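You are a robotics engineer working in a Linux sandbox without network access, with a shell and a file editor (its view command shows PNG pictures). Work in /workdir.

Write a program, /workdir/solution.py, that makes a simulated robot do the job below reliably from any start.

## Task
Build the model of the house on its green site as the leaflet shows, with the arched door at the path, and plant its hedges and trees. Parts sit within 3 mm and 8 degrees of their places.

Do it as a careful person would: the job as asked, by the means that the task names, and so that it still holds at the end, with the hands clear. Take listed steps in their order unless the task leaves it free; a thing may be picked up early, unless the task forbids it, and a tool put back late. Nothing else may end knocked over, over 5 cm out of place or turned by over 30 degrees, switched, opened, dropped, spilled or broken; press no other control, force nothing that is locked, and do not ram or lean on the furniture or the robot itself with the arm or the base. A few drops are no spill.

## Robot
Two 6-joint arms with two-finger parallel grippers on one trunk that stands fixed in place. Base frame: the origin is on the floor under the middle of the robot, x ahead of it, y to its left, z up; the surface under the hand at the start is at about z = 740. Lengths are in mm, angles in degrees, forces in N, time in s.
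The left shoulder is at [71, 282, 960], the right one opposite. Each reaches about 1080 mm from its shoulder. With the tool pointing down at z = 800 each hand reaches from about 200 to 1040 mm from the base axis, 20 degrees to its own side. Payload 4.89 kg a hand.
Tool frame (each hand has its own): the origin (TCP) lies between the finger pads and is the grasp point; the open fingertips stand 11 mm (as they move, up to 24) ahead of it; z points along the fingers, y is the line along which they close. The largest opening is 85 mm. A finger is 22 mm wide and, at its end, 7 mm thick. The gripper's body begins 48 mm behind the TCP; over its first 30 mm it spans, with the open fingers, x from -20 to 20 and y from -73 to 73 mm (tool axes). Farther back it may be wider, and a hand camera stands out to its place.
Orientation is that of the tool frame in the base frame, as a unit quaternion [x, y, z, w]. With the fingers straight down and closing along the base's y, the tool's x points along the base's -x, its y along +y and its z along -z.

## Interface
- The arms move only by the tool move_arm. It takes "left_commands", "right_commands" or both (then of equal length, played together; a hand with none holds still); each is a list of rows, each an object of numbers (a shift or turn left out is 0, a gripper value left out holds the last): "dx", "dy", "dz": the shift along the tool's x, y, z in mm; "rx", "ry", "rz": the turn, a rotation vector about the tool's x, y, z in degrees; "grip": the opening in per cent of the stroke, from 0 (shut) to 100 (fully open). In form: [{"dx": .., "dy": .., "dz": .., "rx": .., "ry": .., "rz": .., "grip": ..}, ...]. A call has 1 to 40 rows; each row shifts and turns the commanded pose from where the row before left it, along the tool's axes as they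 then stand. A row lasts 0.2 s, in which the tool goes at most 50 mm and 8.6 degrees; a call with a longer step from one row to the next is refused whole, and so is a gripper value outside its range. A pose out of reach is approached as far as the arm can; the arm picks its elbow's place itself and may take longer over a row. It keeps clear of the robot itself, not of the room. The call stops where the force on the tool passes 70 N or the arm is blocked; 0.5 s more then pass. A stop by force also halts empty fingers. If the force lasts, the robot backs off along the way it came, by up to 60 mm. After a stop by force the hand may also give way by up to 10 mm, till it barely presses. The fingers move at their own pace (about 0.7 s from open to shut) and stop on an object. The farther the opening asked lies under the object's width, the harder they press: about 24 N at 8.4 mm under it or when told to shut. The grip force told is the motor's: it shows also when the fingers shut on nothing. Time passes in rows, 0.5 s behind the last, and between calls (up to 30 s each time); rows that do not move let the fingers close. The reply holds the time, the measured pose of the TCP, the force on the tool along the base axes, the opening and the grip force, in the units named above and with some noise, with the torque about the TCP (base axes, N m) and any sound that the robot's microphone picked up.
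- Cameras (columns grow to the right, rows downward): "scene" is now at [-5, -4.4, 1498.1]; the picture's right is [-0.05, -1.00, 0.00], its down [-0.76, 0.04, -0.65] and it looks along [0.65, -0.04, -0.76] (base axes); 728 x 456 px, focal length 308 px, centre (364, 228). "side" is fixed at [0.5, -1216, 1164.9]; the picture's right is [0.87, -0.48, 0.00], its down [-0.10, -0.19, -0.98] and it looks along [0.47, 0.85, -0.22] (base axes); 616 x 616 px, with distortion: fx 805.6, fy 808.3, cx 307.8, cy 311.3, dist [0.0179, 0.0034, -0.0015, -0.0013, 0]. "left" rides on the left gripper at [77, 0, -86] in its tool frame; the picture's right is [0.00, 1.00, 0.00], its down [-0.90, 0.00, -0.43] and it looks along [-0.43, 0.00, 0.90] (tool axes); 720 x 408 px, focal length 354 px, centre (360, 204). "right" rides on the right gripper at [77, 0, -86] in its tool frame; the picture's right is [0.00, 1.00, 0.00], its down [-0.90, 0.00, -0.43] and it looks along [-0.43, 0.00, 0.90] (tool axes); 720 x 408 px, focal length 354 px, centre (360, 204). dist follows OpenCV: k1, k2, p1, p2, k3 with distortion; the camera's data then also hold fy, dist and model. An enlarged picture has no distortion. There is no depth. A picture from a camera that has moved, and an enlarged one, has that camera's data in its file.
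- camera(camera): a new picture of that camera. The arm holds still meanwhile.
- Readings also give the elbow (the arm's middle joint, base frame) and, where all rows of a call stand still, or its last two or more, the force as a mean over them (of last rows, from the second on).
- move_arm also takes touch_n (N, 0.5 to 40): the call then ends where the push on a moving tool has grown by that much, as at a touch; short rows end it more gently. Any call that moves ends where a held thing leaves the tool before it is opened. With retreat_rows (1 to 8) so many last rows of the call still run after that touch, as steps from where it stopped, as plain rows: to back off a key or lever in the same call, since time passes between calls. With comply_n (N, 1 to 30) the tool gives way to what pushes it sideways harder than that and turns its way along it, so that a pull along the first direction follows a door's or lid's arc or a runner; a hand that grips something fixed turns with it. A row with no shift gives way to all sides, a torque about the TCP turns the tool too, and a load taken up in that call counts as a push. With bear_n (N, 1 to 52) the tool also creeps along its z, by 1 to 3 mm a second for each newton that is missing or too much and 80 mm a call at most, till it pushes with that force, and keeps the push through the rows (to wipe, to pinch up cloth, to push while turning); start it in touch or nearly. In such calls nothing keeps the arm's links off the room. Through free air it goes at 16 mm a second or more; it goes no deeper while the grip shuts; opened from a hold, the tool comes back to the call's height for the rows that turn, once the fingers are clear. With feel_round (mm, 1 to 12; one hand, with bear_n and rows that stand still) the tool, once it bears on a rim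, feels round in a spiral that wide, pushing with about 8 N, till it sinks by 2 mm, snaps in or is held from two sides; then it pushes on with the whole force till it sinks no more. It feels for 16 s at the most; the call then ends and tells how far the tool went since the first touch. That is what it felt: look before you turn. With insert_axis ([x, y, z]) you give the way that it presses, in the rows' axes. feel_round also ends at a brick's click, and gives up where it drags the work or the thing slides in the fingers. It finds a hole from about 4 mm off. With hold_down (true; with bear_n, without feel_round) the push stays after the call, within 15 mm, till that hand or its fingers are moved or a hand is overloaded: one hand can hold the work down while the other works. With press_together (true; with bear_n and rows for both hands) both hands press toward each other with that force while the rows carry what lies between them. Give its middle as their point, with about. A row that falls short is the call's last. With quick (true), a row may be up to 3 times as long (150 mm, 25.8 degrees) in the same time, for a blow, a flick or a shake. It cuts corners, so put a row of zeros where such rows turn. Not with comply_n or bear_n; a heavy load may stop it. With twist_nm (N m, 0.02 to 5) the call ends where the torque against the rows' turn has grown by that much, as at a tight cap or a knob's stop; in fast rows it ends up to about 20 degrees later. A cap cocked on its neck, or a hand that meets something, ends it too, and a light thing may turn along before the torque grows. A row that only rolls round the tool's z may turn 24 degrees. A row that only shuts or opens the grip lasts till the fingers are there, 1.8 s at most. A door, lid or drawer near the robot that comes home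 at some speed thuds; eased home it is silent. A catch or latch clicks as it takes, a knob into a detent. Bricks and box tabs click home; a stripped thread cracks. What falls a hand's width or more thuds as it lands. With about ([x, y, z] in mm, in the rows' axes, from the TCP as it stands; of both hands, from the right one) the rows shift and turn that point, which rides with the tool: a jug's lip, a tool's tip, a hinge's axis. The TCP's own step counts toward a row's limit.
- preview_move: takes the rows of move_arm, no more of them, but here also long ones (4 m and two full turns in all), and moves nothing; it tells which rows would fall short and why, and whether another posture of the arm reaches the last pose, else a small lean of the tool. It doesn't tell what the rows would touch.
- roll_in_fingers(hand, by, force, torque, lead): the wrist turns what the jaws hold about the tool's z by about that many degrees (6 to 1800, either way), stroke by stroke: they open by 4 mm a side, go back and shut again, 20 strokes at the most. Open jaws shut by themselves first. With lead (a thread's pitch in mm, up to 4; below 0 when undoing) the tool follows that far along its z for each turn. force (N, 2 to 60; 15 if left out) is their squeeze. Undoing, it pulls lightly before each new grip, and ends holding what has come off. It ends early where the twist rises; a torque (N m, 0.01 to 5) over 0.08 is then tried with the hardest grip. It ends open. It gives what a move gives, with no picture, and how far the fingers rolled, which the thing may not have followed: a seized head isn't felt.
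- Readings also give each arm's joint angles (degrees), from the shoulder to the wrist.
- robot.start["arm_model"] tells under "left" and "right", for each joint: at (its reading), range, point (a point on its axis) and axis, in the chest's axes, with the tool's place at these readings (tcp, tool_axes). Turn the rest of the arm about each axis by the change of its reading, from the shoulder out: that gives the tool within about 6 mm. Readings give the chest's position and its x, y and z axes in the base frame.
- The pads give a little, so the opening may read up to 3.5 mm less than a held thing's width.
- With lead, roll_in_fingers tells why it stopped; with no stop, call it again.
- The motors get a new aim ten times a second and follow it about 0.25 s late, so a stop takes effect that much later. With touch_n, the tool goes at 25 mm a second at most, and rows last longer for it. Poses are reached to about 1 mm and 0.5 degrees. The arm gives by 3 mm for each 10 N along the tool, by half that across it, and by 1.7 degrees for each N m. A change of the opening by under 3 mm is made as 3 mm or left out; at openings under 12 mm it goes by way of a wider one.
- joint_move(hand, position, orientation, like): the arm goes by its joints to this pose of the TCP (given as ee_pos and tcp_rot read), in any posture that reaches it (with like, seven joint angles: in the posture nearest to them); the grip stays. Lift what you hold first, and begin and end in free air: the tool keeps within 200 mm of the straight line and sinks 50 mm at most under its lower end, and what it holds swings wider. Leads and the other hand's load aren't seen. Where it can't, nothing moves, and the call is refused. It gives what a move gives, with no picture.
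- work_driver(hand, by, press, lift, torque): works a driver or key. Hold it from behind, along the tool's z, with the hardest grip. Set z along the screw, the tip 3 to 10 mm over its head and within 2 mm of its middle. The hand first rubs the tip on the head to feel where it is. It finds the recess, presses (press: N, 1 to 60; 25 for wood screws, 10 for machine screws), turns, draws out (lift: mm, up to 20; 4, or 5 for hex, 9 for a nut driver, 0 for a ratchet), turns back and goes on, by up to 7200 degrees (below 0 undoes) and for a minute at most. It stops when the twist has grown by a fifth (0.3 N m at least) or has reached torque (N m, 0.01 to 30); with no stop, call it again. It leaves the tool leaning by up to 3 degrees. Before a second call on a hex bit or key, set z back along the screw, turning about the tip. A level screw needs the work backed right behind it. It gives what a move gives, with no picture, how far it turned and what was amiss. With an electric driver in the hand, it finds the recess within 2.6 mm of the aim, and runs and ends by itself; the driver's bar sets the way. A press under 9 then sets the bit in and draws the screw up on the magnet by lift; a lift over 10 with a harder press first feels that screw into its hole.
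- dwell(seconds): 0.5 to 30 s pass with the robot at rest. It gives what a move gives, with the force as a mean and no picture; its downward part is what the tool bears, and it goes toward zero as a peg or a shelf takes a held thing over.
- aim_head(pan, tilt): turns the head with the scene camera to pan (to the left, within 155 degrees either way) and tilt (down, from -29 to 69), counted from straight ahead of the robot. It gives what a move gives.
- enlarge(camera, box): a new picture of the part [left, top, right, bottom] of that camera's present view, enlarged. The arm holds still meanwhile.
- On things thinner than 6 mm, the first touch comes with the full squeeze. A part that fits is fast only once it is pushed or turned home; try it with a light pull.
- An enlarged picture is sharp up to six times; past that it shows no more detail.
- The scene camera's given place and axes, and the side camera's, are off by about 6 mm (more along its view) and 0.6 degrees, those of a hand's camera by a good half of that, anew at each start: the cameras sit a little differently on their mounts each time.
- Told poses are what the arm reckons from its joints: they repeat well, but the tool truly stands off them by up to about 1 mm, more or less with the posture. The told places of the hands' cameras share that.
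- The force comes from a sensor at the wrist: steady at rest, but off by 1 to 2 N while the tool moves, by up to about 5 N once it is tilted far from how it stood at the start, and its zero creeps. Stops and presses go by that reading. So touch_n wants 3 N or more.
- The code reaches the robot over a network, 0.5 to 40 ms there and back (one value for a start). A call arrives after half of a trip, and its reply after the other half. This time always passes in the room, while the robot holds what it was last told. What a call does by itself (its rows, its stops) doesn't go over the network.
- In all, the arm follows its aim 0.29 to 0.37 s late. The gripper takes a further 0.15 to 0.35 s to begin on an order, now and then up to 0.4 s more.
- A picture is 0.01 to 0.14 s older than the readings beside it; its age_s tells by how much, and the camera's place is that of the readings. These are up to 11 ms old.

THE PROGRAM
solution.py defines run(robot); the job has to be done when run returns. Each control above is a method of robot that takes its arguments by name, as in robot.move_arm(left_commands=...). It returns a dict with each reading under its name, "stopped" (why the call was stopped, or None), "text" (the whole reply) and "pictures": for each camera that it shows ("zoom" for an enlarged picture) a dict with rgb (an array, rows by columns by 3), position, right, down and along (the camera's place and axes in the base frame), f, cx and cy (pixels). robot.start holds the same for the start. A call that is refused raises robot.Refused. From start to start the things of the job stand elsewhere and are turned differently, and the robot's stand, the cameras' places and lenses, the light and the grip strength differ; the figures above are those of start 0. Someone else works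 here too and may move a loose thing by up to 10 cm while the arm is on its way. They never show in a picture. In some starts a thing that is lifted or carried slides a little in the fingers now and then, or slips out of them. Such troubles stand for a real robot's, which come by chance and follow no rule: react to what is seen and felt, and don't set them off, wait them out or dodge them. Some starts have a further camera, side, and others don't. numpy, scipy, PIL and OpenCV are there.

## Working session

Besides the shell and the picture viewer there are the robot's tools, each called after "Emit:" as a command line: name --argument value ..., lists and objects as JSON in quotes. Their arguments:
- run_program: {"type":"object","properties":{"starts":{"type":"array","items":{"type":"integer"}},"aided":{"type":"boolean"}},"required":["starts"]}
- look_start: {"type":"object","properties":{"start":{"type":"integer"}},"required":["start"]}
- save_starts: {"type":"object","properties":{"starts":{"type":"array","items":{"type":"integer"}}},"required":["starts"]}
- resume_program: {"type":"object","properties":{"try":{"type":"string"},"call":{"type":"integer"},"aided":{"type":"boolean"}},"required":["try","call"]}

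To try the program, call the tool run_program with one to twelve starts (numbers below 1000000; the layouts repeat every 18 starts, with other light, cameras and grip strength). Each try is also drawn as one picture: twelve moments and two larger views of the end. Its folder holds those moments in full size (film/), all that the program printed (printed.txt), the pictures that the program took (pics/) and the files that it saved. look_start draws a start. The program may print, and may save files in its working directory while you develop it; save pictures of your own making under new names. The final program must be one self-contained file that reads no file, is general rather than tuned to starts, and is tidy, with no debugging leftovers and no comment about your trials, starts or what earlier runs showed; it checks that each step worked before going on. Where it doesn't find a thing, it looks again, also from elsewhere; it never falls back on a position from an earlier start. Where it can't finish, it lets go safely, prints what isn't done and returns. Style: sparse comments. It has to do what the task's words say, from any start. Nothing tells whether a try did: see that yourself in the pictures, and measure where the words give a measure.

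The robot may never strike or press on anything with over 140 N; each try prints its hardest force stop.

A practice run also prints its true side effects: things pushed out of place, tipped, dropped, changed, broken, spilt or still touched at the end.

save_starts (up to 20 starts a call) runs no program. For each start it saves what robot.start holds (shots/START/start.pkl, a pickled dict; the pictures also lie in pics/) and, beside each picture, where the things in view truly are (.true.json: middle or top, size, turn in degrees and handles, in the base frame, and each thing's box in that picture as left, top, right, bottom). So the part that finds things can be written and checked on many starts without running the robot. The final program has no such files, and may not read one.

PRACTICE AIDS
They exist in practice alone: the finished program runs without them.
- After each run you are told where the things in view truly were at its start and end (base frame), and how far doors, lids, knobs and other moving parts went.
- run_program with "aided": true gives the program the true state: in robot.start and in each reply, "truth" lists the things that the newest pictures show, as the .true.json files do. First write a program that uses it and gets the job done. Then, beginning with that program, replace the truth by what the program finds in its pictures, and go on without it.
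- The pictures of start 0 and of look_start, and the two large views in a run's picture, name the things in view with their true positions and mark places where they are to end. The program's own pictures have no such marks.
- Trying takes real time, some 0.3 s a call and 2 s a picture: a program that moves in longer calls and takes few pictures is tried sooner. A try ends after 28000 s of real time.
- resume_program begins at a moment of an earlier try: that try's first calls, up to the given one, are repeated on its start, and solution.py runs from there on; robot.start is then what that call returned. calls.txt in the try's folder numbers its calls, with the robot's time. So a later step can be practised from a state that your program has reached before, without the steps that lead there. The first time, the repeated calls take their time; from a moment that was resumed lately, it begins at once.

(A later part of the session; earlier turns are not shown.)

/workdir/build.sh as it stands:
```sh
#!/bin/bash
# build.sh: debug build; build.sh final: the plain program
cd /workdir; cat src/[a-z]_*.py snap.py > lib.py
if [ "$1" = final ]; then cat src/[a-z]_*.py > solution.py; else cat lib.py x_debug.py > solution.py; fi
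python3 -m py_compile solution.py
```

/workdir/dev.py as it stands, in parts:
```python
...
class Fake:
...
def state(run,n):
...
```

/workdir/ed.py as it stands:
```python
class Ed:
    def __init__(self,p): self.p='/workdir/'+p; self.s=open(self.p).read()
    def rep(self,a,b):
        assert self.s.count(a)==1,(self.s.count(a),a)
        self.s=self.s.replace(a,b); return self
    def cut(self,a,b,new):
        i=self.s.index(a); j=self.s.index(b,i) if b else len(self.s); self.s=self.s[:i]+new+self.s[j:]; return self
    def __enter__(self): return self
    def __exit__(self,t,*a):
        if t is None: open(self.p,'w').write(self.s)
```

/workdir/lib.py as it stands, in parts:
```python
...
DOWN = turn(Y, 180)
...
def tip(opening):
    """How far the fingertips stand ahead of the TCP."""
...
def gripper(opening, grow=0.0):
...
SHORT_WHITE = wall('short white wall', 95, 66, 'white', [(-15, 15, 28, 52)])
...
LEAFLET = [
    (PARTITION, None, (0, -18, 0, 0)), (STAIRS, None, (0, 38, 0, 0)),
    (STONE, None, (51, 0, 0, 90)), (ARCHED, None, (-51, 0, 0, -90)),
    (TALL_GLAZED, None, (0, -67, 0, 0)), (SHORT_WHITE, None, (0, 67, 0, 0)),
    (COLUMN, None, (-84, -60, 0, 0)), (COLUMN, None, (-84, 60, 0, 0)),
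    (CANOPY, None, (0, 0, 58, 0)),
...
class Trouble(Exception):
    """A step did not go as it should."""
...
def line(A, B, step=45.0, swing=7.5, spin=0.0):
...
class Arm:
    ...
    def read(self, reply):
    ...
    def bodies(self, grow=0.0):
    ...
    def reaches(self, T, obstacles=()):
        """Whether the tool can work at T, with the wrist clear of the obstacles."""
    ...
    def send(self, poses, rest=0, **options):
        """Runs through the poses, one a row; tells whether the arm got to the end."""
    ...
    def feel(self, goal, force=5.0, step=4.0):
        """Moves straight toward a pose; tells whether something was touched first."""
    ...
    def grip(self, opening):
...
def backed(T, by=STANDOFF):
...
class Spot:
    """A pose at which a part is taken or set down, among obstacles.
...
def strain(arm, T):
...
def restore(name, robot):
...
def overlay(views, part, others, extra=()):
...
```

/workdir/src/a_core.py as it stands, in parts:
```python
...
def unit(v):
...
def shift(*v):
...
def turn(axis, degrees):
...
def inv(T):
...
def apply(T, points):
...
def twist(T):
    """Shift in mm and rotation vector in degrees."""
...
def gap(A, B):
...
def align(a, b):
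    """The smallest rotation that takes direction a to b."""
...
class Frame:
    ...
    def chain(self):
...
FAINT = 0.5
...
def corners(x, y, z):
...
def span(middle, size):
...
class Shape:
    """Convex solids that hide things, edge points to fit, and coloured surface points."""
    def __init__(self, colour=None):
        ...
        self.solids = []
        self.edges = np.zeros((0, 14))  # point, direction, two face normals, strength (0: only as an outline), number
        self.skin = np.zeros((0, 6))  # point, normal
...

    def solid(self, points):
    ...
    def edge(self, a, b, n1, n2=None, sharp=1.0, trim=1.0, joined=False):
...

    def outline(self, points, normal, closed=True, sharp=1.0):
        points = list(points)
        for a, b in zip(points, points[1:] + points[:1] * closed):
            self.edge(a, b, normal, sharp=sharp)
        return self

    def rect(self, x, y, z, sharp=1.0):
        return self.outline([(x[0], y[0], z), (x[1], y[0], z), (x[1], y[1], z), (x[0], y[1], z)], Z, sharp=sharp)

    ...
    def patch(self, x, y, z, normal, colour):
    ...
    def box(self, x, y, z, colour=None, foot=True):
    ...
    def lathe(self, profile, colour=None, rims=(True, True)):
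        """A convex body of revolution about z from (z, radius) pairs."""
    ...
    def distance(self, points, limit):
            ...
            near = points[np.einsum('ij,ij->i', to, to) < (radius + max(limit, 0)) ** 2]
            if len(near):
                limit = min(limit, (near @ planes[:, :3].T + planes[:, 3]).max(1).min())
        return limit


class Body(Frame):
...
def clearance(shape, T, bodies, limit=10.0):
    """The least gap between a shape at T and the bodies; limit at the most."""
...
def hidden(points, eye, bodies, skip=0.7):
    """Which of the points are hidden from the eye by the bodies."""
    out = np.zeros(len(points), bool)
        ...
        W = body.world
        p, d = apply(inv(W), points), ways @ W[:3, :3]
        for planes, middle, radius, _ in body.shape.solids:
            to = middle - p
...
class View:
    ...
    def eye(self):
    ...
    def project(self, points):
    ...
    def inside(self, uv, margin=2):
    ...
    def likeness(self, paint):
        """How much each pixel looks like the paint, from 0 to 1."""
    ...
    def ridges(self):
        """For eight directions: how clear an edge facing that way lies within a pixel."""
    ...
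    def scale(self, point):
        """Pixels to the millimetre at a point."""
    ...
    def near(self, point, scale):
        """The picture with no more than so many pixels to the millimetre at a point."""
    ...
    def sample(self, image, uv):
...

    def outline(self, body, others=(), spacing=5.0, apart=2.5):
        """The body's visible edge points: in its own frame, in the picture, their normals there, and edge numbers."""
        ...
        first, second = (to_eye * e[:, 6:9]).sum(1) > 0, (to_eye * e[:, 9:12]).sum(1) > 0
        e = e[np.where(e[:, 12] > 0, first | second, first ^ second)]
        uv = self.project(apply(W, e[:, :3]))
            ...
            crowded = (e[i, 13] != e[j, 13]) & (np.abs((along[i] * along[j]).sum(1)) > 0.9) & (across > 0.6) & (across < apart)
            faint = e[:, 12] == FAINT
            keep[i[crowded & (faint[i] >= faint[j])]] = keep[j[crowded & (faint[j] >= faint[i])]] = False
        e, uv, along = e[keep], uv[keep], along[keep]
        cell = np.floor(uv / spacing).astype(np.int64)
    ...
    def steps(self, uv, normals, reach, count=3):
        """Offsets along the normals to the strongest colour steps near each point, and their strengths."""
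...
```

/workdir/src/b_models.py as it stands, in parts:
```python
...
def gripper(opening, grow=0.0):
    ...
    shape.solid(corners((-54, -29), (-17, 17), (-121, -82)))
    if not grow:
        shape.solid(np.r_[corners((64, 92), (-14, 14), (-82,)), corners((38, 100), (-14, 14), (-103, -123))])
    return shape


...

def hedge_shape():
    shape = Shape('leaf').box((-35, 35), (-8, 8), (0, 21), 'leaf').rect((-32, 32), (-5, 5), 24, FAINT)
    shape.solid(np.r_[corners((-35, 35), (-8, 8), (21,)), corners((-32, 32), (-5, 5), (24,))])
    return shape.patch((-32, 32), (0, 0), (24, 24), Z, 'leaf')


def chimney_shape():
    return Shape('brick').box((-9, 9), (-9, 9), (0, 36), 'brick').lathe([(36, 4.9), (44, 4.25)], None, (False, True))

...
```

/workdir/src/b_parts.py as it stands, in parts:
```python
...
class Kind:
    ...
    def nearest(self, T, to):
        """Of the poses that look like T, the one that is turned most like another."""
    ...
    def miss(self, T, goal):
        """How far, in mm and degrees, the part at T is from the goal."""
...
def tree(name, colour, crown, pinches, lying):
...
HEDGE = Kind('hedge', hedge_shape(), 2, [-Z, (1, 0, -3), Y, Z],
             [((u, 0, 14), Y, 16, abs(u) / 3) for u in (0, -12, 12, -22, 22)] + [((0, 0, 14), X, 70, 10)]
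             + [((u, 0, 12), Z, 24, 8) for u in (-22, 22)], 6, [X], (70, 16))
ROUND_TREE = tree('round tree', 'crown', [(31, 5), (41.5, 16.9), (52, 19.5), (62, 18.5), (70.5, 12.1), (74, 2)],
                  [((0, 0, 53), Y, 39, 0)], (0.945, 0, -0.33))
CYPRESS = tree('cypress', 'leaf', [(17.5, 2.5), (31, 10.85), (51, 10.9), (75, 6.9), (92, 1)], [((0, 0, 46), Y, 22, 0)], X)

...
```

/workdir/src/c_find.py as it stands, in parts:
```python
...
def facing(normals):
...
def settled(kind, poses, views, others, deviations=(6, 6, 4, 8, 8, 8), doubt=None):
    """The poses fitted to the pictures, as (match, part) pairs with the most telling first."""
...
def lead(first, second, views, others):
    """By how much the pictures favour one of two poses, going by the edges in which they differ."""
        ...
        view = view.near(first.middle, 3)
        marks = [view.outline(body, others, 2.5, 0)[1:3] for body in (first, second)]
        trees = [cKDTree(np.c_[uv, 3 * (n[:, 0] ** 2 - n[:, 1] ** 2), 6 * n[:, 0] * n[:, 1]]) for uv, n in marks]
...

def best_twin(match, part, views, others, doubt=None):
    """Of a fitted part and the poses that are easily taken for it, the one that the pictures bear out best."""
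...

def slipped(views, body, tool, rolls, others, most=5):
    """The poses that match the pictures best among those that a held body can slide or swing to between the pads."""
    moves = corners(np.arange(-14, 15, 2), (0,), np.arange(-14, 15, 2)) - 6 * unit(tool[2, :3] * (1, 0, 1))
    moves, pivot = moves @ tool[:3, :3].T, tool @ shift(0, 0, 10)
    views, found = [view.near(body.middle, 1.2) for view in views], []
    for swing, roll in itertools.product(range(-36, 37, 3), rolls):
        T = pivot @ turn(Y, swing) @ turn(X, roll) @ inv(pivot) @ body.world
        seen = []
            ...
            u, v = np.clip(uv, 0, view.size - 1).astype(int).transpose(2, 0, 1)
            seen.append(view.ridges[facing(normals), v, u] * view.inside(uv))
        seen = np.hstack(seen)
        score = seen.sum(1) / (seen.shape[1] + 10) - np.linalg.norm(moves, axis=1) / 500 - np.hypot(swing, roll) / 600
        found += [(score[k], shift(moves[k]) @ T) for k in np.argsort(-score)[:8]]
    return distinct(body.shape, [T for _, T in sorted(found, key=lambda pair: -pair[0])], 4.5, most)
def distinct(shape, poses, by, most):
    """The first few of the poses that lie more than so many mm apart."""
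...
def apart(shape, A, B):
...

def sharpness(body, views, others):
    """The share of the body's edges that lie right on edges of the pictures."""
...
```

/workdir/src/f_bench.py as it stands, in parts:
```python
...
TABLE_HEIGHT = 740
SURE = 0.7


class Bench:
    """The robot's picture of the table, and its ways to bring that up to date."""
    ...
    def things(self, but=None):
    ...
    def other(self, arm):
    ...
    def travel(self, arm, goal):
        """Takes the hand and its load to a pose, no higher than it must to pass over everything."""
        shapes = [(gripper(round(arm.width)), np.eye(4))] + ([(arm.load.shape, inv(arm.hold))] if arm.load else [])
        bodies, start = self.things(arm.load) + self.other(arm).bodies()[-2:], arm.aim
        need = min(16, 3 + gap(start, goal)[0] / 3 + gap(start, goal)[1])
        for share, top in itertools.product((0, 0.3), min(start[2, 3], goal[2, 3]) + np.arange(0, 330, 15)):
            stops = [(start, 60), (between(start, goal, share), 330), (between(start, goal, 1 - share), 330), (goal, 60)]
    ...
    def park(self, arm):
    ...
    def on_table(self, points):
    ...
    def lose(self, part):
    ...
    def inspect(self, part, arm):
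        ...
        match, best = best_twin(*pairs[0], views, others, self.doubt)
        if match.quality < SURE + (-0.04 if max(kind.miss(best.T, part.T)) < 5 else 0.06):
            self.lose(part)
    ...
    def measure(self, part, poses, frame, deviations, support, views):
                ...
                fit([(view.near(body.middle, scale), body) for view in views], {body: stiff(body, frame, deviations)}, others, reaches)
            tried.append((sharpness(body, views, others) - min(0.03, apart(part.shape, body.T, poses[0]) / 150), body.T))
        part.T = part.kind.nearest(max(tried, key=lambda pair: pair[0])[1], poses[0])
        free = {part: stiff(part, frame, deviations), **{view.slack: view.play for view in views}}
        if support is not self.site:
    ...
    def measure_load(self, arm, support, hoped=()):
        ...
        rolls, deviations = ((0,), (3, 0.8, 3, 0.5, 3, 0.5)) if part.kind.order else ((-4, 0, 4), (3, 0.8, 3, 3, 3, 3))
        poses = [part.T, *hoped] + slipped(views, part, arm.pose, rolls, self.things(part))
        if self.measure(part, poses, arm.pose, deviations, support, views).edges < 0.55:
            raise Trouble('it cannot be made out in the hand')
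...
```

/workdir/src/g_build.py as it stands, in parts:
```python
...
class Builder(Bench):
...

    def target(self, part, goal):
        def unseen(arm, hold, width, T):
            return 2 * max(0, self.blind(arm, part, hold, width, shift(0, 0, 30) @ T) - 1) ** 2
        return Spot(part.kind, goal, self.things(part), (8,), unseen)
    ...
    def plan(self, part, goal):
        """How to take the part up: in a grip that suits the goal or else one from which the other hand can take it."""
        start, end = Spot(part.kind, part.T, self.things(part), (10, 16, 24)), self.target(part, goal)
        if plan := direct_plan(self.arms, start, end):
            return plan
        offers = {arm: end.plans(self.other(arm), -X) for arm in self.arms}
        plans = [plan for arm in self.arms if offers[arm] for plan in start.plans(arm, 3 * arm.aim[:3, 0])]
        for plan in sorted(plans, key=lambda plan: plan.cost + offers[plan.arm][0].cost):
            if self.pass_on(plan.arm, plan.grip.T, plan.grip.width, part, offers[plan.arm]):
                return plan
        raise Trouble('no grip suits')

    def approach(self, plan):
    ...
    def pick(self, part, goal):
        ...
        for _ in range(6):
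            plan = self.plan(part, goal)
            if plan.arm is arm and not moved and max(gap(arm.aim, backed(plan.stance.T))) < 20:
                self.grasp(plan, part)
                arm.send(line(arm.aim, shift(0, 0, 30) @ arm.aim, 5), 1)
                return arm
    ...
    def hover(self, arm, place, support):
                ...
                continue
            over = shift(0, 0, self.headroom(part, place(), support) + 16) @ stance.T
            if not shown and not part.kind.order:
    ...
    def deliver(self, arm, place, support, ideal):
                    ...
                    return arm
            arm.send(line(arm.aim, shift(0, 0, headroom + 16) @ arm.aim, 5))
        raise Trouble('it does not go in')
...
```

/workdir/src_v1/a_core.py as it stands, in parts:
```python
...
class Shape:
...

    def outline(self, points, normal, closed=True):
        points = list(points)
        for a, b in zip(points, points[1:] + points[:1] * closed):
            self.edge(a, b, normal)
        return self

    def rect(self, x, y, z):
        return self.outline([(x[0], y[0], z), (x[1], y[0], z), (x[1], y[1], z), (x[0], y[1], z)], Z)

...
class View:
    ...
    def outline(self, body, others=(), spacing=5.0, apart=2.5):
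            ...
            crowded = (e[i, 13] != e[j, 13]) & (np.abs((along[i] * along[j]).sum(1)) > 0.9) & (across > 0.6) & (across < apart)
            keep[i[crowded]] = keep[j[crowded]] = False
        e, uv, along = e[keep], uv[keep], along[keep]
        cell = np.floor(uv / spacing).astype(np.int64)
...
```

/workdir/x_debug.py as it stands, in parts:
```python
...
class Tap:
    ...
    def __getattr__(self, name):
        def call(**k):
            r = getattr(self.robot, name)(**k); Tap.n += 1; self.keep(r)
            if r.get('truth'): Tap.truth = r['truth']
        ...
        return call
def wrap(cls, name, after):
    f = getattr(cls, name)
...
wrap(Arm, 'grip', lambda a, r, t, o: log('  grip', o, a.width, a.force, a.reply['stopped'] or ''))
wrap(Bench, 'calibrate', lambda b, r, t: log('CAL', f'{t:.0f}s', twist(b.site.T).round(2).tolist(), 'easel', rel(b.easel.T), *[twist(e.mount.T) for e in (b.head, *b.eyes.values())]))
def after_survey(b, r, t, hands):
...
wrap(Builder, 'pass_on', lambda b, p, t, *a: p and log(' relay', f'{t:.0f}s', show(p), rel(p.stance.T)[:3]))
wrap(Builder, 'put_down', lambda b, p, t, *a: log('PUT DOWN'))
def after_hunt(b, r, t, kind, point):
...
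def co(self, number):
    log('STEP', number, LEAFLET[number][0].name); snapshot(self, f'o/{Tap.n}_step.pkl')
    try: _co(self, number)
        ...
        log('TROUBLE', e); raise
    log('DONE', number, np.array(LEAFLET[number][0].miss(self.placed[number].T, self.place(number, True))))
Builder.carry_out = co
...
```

```bash
cd /workdir; python3 - <<'EOF'
from ed import Ed
with Ed('src/a_core.py') as e:
    e.rep("strength (0: only as an outline), number","sharpness (0: seen only as an outline), number")
    e.rep('''    def outline(self, points, normal, closed=True, sharp=1.0):''','''    def outline(self, points, normal, closed=True):''')
    e.rep("            self.edge(a, b, normal, sharp=sharp)\n","            self.edge(a, b, normal)\n")
    e.rep('''    def rect(self, x, y, z, sharp=1.0):
        return self.outline([(x[0], y[0], z), (x[1], y[0], z), (x[1], y[1], z), (x[0], y[1], z)], Z, sharp=sharp)''','''    def rect(self, x, y, z):
        return self.outline([(x[0], y[0], z), (x[1], y[0], z), (x[1], y[1], z), (x[0], y[1], z)], Z)''')
    e.rep('''            faint = e[:, 12] == FAINT
            keep[i[crowded & (faint[i] >= faint[j])]] = keep[j[crowded & (faint[j] >= faint[i])]] = False
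''','''            keep[i[crowded]] = keep[j[crowded]] = False
''')
    e.rep("def outline(self, body, others=(), spacing=5.0, apart=2.5):","def outline(self, body, others=(), spacing=5.0, apart=2.5, sharp=1.0):")
    e.rep("e = e[np.where(e[:, 12] > 0, first | second, first ^ second)]","e = e[np.where(e[:, 12] >= sharp, first | second, first ^ second)]")
    e.rep('''    """Which of the points are hidden from the eye by the bodies."""''','''    """Which of the points are hidden from the eye by the bodies, other than the camera's own housing."""''')
    e.rep('''        p, d = apply(inv(W), points), ways @ W[:3, :3]
''','''        p, d, lens = apply(inv(W), points), ways @ W[:3, :3], np.r_[apply(inv(W), eye), 1]
''')
    e.rep("            if len(near):\n                height =","            if len(near) and (planes @ lens).max() > 10:\n                height =")
with Ed('src/b_models.py') as e:
    e.rep('''    if not grow:
        shape.solid(np.r_[corners((64, 92), (-14, 14), (-82,)), corners((38, 100), (-14, 14), (-103, -123))])
    return shape
''','''    return shape.solid(np.r_[corners((64, 92), span(0, 28 + 2 * grow), (-82,)), corners((38, 100 + grow), span(0, 28 + 2 * grow), (-103, -123))])
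''')
    e.cut("def hedge_shape():","def chimney_shape():",'''def hedge_shape():
    shape, top = Shape('leaf').box((-35, 35), (-8, 8), (0, 21), 'leaf'), corners((-32, 32), (-5, 5), (24,))[[0, 1, 3, 2]]
    for a, b in zip(top, np.roll(top, -1, 0)):
        shape.edge(a, b, Z, Z + unit(np.cross(Z, b - a)), FAINT)
    return shape.solid(np.r_[corners((-35, 35), (-8, 8), (21,)), top]).patch((-32, 32), (0, 0), (24, 24), Z, 'leaf')


''')
with Ed('src/c_find.py') as e:
    e.rep("marks = [view.outline(body, others, 2.5, 0)[1:3] for body in (first, second)]","marks = [view.outline(body, others, 2.5, 0, FAINT)[1:3] for body in (first, second)]")
    e.cut("def best_twin(","def slipped(",'''def trunk_ways(T, views, others):
    """Poses of a round tree at T, turned about its crown to where the pictures show a trunk."""
    k, centre = np.arange(2500) + 0.5, apply(T, Z * 53)
    z = 1 - k / 1250
    ways = np.c_[np.cos(2.39996 * k) * np.sqrt(1 - z * z), np.sin(2.39996 * k) * np.sqrt(1 - z * z), z]
    points, score = centre - ways * np.arange(25, 52, 5)[:, None, None], 0
    for view in views:
        view = view.near(centre, 1.2)
        uv = view.project(points)
        normals = np.broadcast_to(unit(uv[-1] - uv[0]) @ [[0, 1], [-1, 0]], uv.shape).reshape(-1, 2)
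        uv, hit = uv.reshape(-1, 2), 0
        for side in (-1, 1):
            u, v = np.clip(uv + side * 3.5 * view.scale(centre) * normals, 0, view.size - 1).astype(int).T
            hit = hit + view.ridges[facing(normals), v, u] / 3
        seen = view.inside(uv) & ~hidden(points.reshape(-1, 3), view.eye, [Body(BALL, shift(centre)), *others, *view.covers])
        score += ((hit + view.sample(view.likeness('bark'), uv) / 3 - 0.4) * seen).reshape(len(points), -1).sum(0)
    poses = [shift(centre) @ align(T[:3, 2], way) @ shift(-centre) @ T for way in ways[np.argsort(-score)[:40]]]
    return distinct(ROUND_TREE.shape, poses, 12, 3)


def best_twin(match, part, views, others, doubt=None):
    """Of a fitted part and the poses that are easily taken for it, the one that the pictures bear out best."""
    kind = part.kind
    for _ in range(2):
        first = part
        poses = trunk_ways(part.T, views, others) if kind is ROUND_TREE else [part.T @ twin for twin in kind.twins]
        for rival_match, rival in settled(kind, poses, views, others, (4, 4, 4, 5, 5, 5), doubt):
            if rival_match.quality > match.quality - 0.12 and lead(rival, part, views, others) > 3 + 10 * (part.T[2, 2] - rival.T[2, 2]):
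                match, part = rival_match, rival
        if part is first:
            break
    return match, part


''')
    e.rep('''        score = seen.sum(1) / (seen.shape[1] + 10) - np.linalg.norm(moves, axis=1) / 500 - np.hypot(swing, roll) / 600
''','''        score = (seen - 0.45).sum(1) / usual - np.linalg.norm(moves, axis=1) / 500 - np.hypot(swing, roll) / 600
''')
    e.rep('''    for swing, roll in itertools.product(range(-36, 37, 3), rolls):
''','''    usual = 20 + sum(len(view.outline(body, others, 4.0, 0)[0]) for view in views)
    for swing, roll in itertools.product(range(-36, 37, 3), rolls):
''')
    e.rep("            seen.append(view.ridges[facing(normals), v, u] * view.inside(uv))\n","            seen.append(np.where(view.inside(uv), view.ridges[facing(normals), v, u], 0.45))\n")
    e.rep("moves = corners(np.arange(-14, 15, 2), (0,), np.arange(-14, 15, 2)) - 6 * unit(tool[2, :3] * (1, 0, 1))","moves = corners(np.arange(-18, 19, 2), (0,), np.arange(-18, 19, 2)) - 10 * unit(tool[2, :3] * (1, 0, 1))")
    e.cut("def sharpness(","\n\n# ---" if False else None,'''def hits(body, views, others):
    """For each visible edge point of the body: how exactly it lies on an edge of the pictures, from 0 to 1."""
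    out = [np.zeros(4)]
    for view in views:
        view = view.near(body.middle, 2.6)
        _, uv, normals, _ = view.outline(body, others, 2.5, 0)
        if len(uv):
            clear = view.ridges[facing(normals), uv[:, 1].astype(int), uv[:, 0].astype(int)]
            out.append((np.exp(-view.steps(uv, normals, 2)[0] ** 2 / 2).max(1) + clear) / 2)
    return np.concatenate(out)
''')
with Ed('src/b_parts.py') as e:
    e.rep("CYPRESS = tree(","BALL = Shape().lathe([(20.5 * np.sin(t), 20.5 * np.cos(t)) for t in np.linspace(-1.4, 1.4, 6)])\nCYPRESS = tree(")
with Ed('src/f_bench.py') as e:
    e.rep('''            tried.append((sharpness(body, views, others) - min(0.03, apart(part.shape, body.T, poses[0]) / 150), body.T))
        part.T = part.kind.nearest(max(tried, key=lambda pair: pair[0])[1], poses[0])
''','''            tried.append((hits(body, views, others) - 0.45, body.T))
        most = max(len(found) for found, _ in tried)
        _, T = max(tried, key=lambda pair: pair[0].sum() / most - min(0.03, apart(part.shape, pair[1], poses[0]) / 150))
        part.T = part.kind.nearest(T, poses[0])
''')
    e.rep('''        poses = [part.T, *hoped] + slipped(views, part, arm.pose, rolls, self.things(part))
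''','''        moved = slipped(views, part, arm.pose, rolls, self.things(part))
        poses = [part.T, *hoped, *moved] + (trunk_ways(moved[0], views, self.things(part)) if part.kind is ROUND_TREE else [])
''')
    e.rep("(-0.04 if max(kind.miss(best.T, part.T)) < 5 else 0.06)","(-0.04 if np.linalg.norm(best.middle - part.middle) < 5 else 0.06)")
EOF
grep -n sharpness src/*.py | grep -v '#'; ./build.sh; cat > t7.py <<'EOF'
from t6 import *
def show(b,p,name):
    return overlay(LAST,p,b.things(p))
vo=Bench.views_of
def v(self,*a,**k):
    global LAST
    LAST=vo(self,*a,**k); return LAST
Bench.views_of=v
if __name__=='__main__':
    ims=[]
    for run,n,kind in (('018_start2',590,HEDGE),('018_start3',633,HEDGE),('018_start5',623,ROUND_TREE)):
        print(run); b,p=inspect(run,n,kind); ims.append(show(b,p,''))
    b=state('018_start5',633); a=working(b); b.measure_load(a,b.site); ims.append(show(b,a.load,''))
    cv2.imwrite('v/a.jpg',cv2.resize(np.vstack(ims),None,fx=.8,fy=.8,interpolation=cv2.INTER_AREA))
EOF
python3 t7.py
```

```text
018_start2
--
0.86 0.75 q0.82 e5.0 d0.36 [-228.83   69.17  -12.2 ] 179
0.86 0.75 q0.82 e5.0 d0.36 [-228.83   69.17  -12.2 ] 179
--
0.86 0.75 q0.82 e5.0 d0.36 [-228.82   69.2   -12.24] 179
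--
0.85 0.73 q0.81 e4.9 d0.36 [-228.83   69.32   -9.41] 1
lead 20
--
0.86 0.75 q0.82 e5.0 d0.36 [-228.83   69.19  -12.22] 179
lead -20
018_start3
--
0.91 0.59 q0.81 e5.6 d0.34 [-253.37 -133.37  -13.69] 17
0.91 0.59 q0.81 e5.5 d0.34 [-253.37 -133.37  -13.69] 17
--
0.91 0.59 q0.81 e5.6 d0.34 [-253.37 -133.37  -13.69] 17
--
0.91 0.65 q0.83 e6.4 d0.33 [-253.53 -133.73  -16.04] 165
lead -68
018_start5
--
0.87 0.90 q0.77 e3.2 d0.55 [ -89.86 -395.94   -9.5 ] 67
0.86 0.89 q0.76 e3.1 d0.55 [ -89.84 -396.07   -9.58] 68
--
0.86 0.89 q0.76 e3.1 d0.55 [ -89.44 -395.1   -10.19] 63
--
0.87 0.82 q0.86 e5.4 d0.57 [ -86.46 -396.06   -2.22] 95
0.67 0.67 q0.62 e1.8 d0.55 [ -75.79 -389.09   -8.29] 79
0.63 0.69 q0.62 e1.7 d0.55 [-105.69 -389.41   -7.28] 78
lead 80
--
0.88 0.80 q0.86 e5.2 d0.57 [ -86.44 -396.04   -2.23] 95
0.65 0.64 q0.65 e2.2 d0.56 [ -74.83 -386.4    -6.65] 80
0.64 0.69 q0.61 e1.6 d0.55 [-104.53 -388.92   -7.5 ] 77
lead 3
```

View /workdir/v/a.jpg

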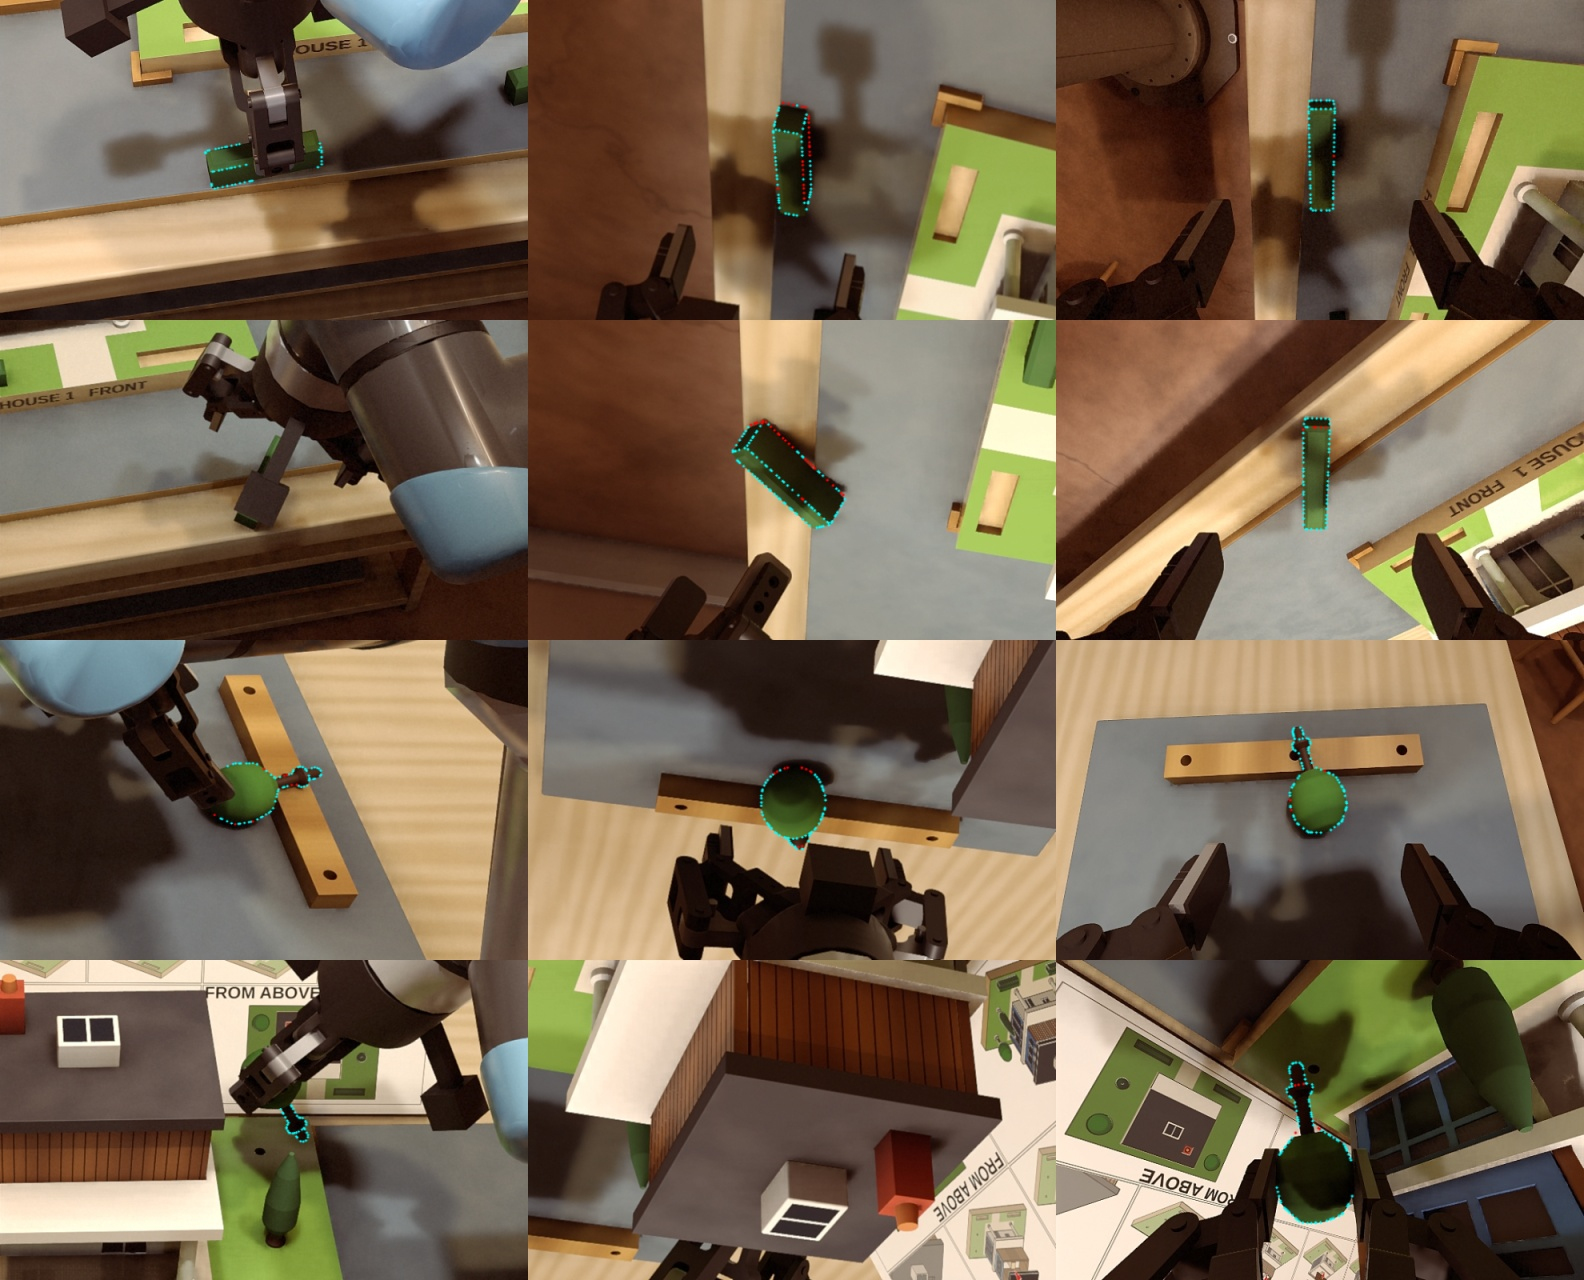

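```bash
cd /workdir; python3 - <<'EOF'
from ed import Ed
with Ed('src/f_bench.py') as e:
    e.rep('''        shapes = [(gripper(round(arm.width)), np.eye(4))] + ([(arm.load.shape, inv(arm.hold))] if arm.load else [])
''','''        shapes = [(gripper(round(arm.width)), np.eye(4))]
        if arm.load:
            shapes += [(arm.load.shape, inv(arm.hold))]
''')
    e.rep('''        need = min(16, 3 + gap(start, goal)[0] / 3 + gap(start, goal)[1])
''','''        need = min(LEEWAY if arm.load else 16, 3 + gap(start, goal)[0] / 3 + gap(start, goal)[1])
''')
    e.rep("SURE = 0.7\n","SURE = 0.7\nLEEWAY = 25  # under a carried part, which may slide in the fingers\n")
with Ed('src/g_build.py') as e:
    e.rep("self.headroom(part, place(), support) + 16)","self.headroom(part, place(), support) + LEEWAY)")
    e.rep("shift(0, 0, headroom + 16) @ arm.aim","shift(0, 0, headroom + LEEWAY) @ arm.aim")
    e.rep("shift(0, 0, 30) @ T) - 1) ** 2","shift(0, 0, 35) @ T) - 1) ** 2")
    e.rep("arm.send(line(arm.aim, shift(0, 0, 30) @ arm.aim, 5), 1)","arm.send(line(arm.aim, shift(0, 0, 35) @ arm.aim, 5), 1)")
    e.rep('''        start, end = Spot(part.kind, part.T, self.things(part), (10, 16, 24)), self.target(part, goal)
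''','''        start, end = self.source(part, part.T), self.target(part, goal)
''')
    e.rep('''    def target(self, part, goal):''','''    def source(self, part, T):
        return Spot(part.kind, T, self.things(part), (10, 16, 24))

    def target(self, part, goal):''')
    e.rep('''        plans = [plan for arm in self.arms if offers[arm] for plan in start.plans(arm, 3 * arm.aim[:3, 0])]
        for plan in sorted(plans, key=lambda plan: plan.cost + offers[plan.arm][0].cost):
            if self.pass_on(plan.arm, plan.grip.T, plan.grip.width, part, offers[plan.arm]):
                return plan
        raise Trouble('no grip suits')
''','''        plans = [plan for arm in self.arms for plan in start.plans(arm, 3 * arm.aim[:3, 0])]
        plans.sort(key=lambda plan: plan.cost + min([offer.cost for offer in offers[plan.arm]] + [100]))
        relayed = (plan for plan in plans if self.pass_on(plan.arm, plan.grip.T, plan.grip.width, part, offers[plan.arm]))
        return next(itertools.chain(relayed, plans), None)

    def touch_for(self, part, move):
        """An arm and its tool pose, with the shut fingers on top of the part, from which it can follow a move."""
        bodies, shut = self.things(part), gripper(0)
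        arms = sorted(self.arms, key=lambda arm: strain(arm, part.T))
        for offset in sorted(corners(range(-30, 31, 6), range(-30, 31, 6), (0,)), key=np.linalg.norm):
            points = part.middle + offset + np.arange(60, -20, -0.5)[:, None] * Z
            under = hidden(points, points[0] + Z * 1e5, [part], 0)
            for yaw in range(0, 360, 30) if under.any() else ():
                T = backed(shift(points[under.argmax()]) @ turn(Z, yaw) @ DOWN, tip(0))
                poses = [shift(move * s + Z * z) @ T for s in (0, 0.33, 0.67, 1) for z in (0, 30)]
                if all(clearance(shut, P, bodies, 2) >= 2 for P in poses):
                    if arm := next((arm for arm in arms if all(arm.reaches(P, bodies) for P in poses[::7])), None):
                        return arm, T

    def way_out(self, part):
        """The best level move that takes a hemmed-in part to where it can be gripped."""
        bodies, raised, options = self.things(part), shift(0, 0, 3) @ part.T, []
        least = clearance(part.shape, raised, bodies, 1) - 0.6
        for yaw in range(0, 360, 30):
            way = apply(turn(Z, yaw), X)
            for far in range(6, 127, 6):
                if clearance(part.shape, shift(way * far) @ raised, bodies, 1) < least or not self.on_table(part.middle + way[None] * (far + 100)):
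                    break
                if far in (18, 30, 48, 78, 126):
                    plans = [plan for arm in self.arms for plan in self.source(part, shift(way * far) @ part.T).plans(arm, 0 * X, 1)]
                    options.append((min([plan.cost for plan in plans] + [100 - far / 4]) + far / 10, way * far))
        return [move for _, move in sorted(options, key=lambda option: option[0])]

    def pull_free(self, part):
        """Draws a part that cannot be gripped where it lies to a better place, under the shut fingertips."""
        for move in self.way_out(part)[:6]:
            if found := self.touch_for(part, move):
                arm, T = found
                self.park(self.other(arm))
                arm.grip(0)
                self.travel(arm, backed(T, 25))
                if arm.feel(backed(T, -6), 4, 3):
                    arm.send([arm.aim] * 3 + line(arm.aim, shift(move) @ arm.aim, 3) + [shift(move) @ arm.aim] * 2, bear_n=7)
                    arm.aim, part.T = arm.pose, shift(move) @ part.T
                arm.send(line(arm.aim, backed(arm.aim, 30), 5))
                break
        self.lose(part)
        raise Trouble('there is no room to grip it')
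''')
    e.rep('''            plan = self.plan(part, goal)
            if plan.arm is arm''','''            plan = self.plan(part, goal) or self.pull_free(part)
            if plan.arm is arm''')
with Ed('x_debug.py') as e:
    e.rep('''            r = getattr(self.robot, name)(**k); Tap.n += 1''','''            if name == 'move_arm': sabotage(k)
            r = getattr(self.robot, name)(**k); Tap.n += 1''')
    e.rep('''def wrap(cls''','''DROPS = json.load(open('/workdir/drops.json')) if os.path.exists('/workdir/drops.json') else {}
RNG, DROPPED, STEP = None, set(), None
def sabotage(k):
    global RNG
    if not DROPS or len(k) > 1: return
    (key, rows), = k.items(); arm = B.arms[key[0] == 'r']
    if RNG is None: RNG = np.random.default_rng([DROPS['seed'], int(abs(B.robot.start['left_ee_pos'][0] * 10))])
    if arm.load and len(rows) > 9 and STEP not in DROPPED and not B.other(arm).load and sum(abs(r.get('dx', 0)) + abs(r.get('dy', 0)) for r in rows) > 80:
        DROPPED.add(STEP)
        if RNG.random() < DROPS['p'].get(str(STEP), DROPS['p']['all']):
            rows = k[key] = [dict(r) for r in rows]; r = RNG.integers(0, len(rows) - 5)
            rows[r]['grip'] = min(100, arm.width / 0.85 + 8); rows[r + 4]['grip'] = 0
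            if len(rows) < 37: rows += [{}] * 3
            log('SABOTAGE row', r, 'of', len(rows))
def wrap(cls''')
    e.rep('''    log('STEP', number''','''    global STEP; STEP = number
    log('STEP', number''')
    e.rep('''wrap(Builder, 'put_down\'''','''wrap(Builder, 'way_out', lambda b, r, t, p: log('WAY OUT', f'{t:.0f}s', *[m[:2] for m in r[:4]]))
wrap(Builder, 'put_down\'''')
EOF
./build.sh; cat > t8.py <<'EOF'
from dev import *
b=state('018_start6',261); p=b.loose_parts(SHORT_WHITE)[0]; t=time.time()
print(b.plan(p,b.place(5,True)),time.time()-t)
ms=b.way_out(p); print(np.array(ms[:8]),time.time()-t)
a,T=b.touch_for(p,ms[0]); print(a.side,twist(inv(b.site.T)@T),time.time()-t)
from t4 import show
p.T=shift(ms[0])@p.T; print(show(b.plan(p,b.place(5,True))),time.time()-t)
EOF
cat > t9.py <<'EOF'
from dev import *
import re
for run in sys.argv[1:]:
    L=open(f'runs/{run}/log.txt').read()
    for f in sorted(glob.glob(f'runs/{run}/o/*_measure_load.pkl'),key=lambda f:int(f.split('/')[-1].split('_')[0])):
        n=int(f.split('/')[-1].split('_')[0]); b=restore(f,Fake('runs/'+run,n)); a=[a for a in b.arms if a.load][0]; old=a.hold
        step=int([m for m in re.finditer(r'\[(\d+)\] STEP (\d+)',L) if int(m[1])<=n][-1][2]); sup=b.support(LEAFLET[step][1])
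        ms=[m for m in re.finditer(r'\[(\d+)\]  in hand \[(.*)\]',L) if n<int(m[1])<=n+3]
        if not ms: continue
        was=np.array(ms[0][2].split(),float); hoped=[a.load.kind.nearest(b.place(step),a.load.T)] if a.load.kind.miss(a.load.T,b.place(step))[0]<8 else []
        try: b.measure_load(a,sup,hoped)
        except Trouble as e: print(run,n,e); continue
        now=twist(inv(a.hold)@old)
        if np.abs(now-was).max()>0.8: print(run,n,a.load.kind.name,was,now.round(1),flush=True)
EOF
python3 t9.py 018_start3 018_start6 > /tmp/o1 2>&1 & python3 t8.py; python3 t9.py 018_start5; wait; cat /tmp/o1
```

```text
None 1.841522216796875
[[ 67.55  39.     0.  ]
 [  0.   126.     0.  ]
 [126.     0.     0.  ]
 [109.12  63.     0.  ]
 [ 30.     0.     0.  ]
 [ 41.57  24.     0.  ]
 [ 48.     0.     0.  ]
 [ 41.57 -24.     0.  ]] 43.32326078414917
left [  15.49  310.35   18.49   -0.22 -180.     -0.02] 43.35653734207153
left 21.1 [-30. -10.  33.] w66 stance 2.6 t0 o82 49.442723989486694
018_start5 633 round tree [  9.5   0.8   3.3   1.6 -39.8  -1.8] [-7.1  2.6  4.5 10.7 31.9 -5. ]
018_start5 637 round tree [  6.1   0.8   0.2   1.9 -24.7  -0.6] [-12.9   2.2  12.1  13.4  71.7   4.8]
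018_start5 641 round tree [  3.6   0.8   1.9   6.1 -29.6   1.5] [-12.6  -1.2  16.6  12.9  94.1  16.1]
018_start5 674 round tree [-1.3  0.8  1.2 -0.3  0.6 -0.3] [-1.3  0.7  1.2 -1.3  0.6 -0.9]
018_start5 678 round tree [-0.2 -0.5 -0.2 -0.6  0.4 -0.7] [-0.2 -0.3 -0.2  0.2  0.5 -0.3]
018_start5 753 hedge [-0.1  0.9  2.9  0.3 -2.  -0.4] [-0.2  0.9  2.9  0.3 -0.5 -0.5]
018_start3 425 low glazed wall [-0.1 -0.5  0.3 -0.6  0.1  0.1] [ 0.  -0.6  0.1  0.2  0.3 -0.3]
018_start3 560 round tree [-0.5  0.6  0.1 -1.4  0.1  2.3] [-0.5  0.6 -0.  -1.   0.1  3.6]
```

```bash
cd /workdir; sed -i 's|\[100 - far / 4\]) + far / 10|[100 - far / 2]) + far / 4|' src/g_build.py; ./build.sh; sed -n '255,264p' runs/018_start6/calls.txt | cut -c1-150; echo /workdir/runs/018_start6/o/261_step.pkl > resume.txt; python3 - <<'EOF'
from ed import Ed
with Ed('x_debug.py') as e:
    e.rep('''    log('DONE', number''','''    if os.path.exists('/workdir/stop.txt') and number >= int(open('/workdir/stop.txt').read()): log('DONE', number); raise SystemError
    log('DONE', number''')
EOF
echo 5 > stop.txt; ./build.sh
```

```text
255 448.1 s camera
256 451.8 s move_arm
257 451.8 s camera
258 453.9 s move_arm
259 459.4 s enlarge
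260 459.5 s enlarge
261 459.5 s enlarge
262 462.2 s enlarge
263 462.2 s enlarge
264 462.2 s enlarge
```

Emit:
resume_program --try "018_start6" --call 261 --aided true

```text
start 6: the program ran to its end; ended at 765 s after 97 calls; force stops 0; side effects: none; picture: runs/019_start6/film.png
truly, at the start (base frame, mm): arched wall middle [763.0, 142.0, 788.0], turned -90.0 degrees; stone wall middle [720.0, 142.0, 788.0], turned -90.0 degrees; long slatted wall middle [677.0, 142.0, 782.0], turned -90.0 degrees; long slatted wall middle [634.0, 142.0, 782.0], turned -90.0 degrees; short white wall middle [763.0, 284.0, 788.0], turned -90.0 degrees; tall glazed wall middle [720.0, 284.0, 788.0], turned -90.0 degrees; short slatted wall middle [677.0, 284.0, 782.0], turned -90.0 degrees; low glazed wall middle [634.0, 284.0, 782.0], turned -90.0 degrees; partition middle [591.0, 284.0, 784.0], turned -90.0 degrees; staircase middle [504.0, 134.0, 779.0], turned -90.0 degrees; porch column middle [515.0, 306.0, 790.0], turned -90.0 degrees; porch column middle [515.0, 254.0, 790.0], turned -90.0 degrees; canopy floor middle [703.0, -372.0, 777.0], turned -90.0 degrees; flat roof middle [536.0, -393.0, 768.0], turned 80.0 degrees; chimney middle [565.0, 185.0, 774.0], turned -90.0 degrees; hedge middle [449.0, -6.0, 761.0], turned 150.0 degrees
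truly, at the end (base frame, mm): arched wall middle [649.0, -100.0, 799.0], turned -90.0 degrees; stone wall middle [751.0, -100.0, 799.0], turned -90.0 degrees; long slatted wall middle [677.0, 142.0, 782.0], turned -90.0 degrees; long slatted wall middle [638.0, 142.0, 782.0], turned -90.0 degrees; short white wall middle [700.0, -33.0, 799.0], turned 0.0 degrees; tall glazed wall middle [701.0, -167.0, 799.0], turned 0.0 degrees; short slatted wall middle [677.0, 284.0, 782.0], turned -90.0 degrees; low glazed wall middle [634.0, 284.0, 782.0], turned -90.0 degrees; partition middle [700.0, -118.0, 795.0], turned 0.0 degrees; staircase middle [700.0, -62.0, 795.0], turned -90.0 degrees; porch column middle [515.0, 306.0, 790.0], turned -90.0 degrees; porch column middle [515.0, 254.0, 790.0], turned -90.0 degrees; canopy floor middle [703.0, -372.0, 777.0], turned -90.0 degrees; flat roof middle [536.0, -393.0, 768.0], turned 80.0 degrees; chimney middle [565.0, 185.0, 774.0], turned -90.0 degrees; hedge middle [448.0, -6.0, 761.0], turned 149.0 degrees
short white wall: there is no room to grip it
short white wall: there is no room to grip it
short white wall: it sits badly in the fingers
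Traceback (most recent call last):
  File "solution.py", line 2223, in run
    B = restore(name, Tap(robot)); B.assemble()
                                   ~~~~~~~~~~^^
  File "solution.py", line 2052, in assemble
    self.carry_out(todo[0])
    ~~~~~~~~~~~~~~^^^^^^^^^
  File "solution.py", line 2208, in co
    if os.path.exists('/workdir/stop.txt') and number >= int(open('/workdir/stop.txt').read()): log('DONE', number); raise SystemError
                                                                                                                     ^^^^^^^^^^^^^^^^^
SystemError

385s real, cpu 255, 358 calls, placed 6
```

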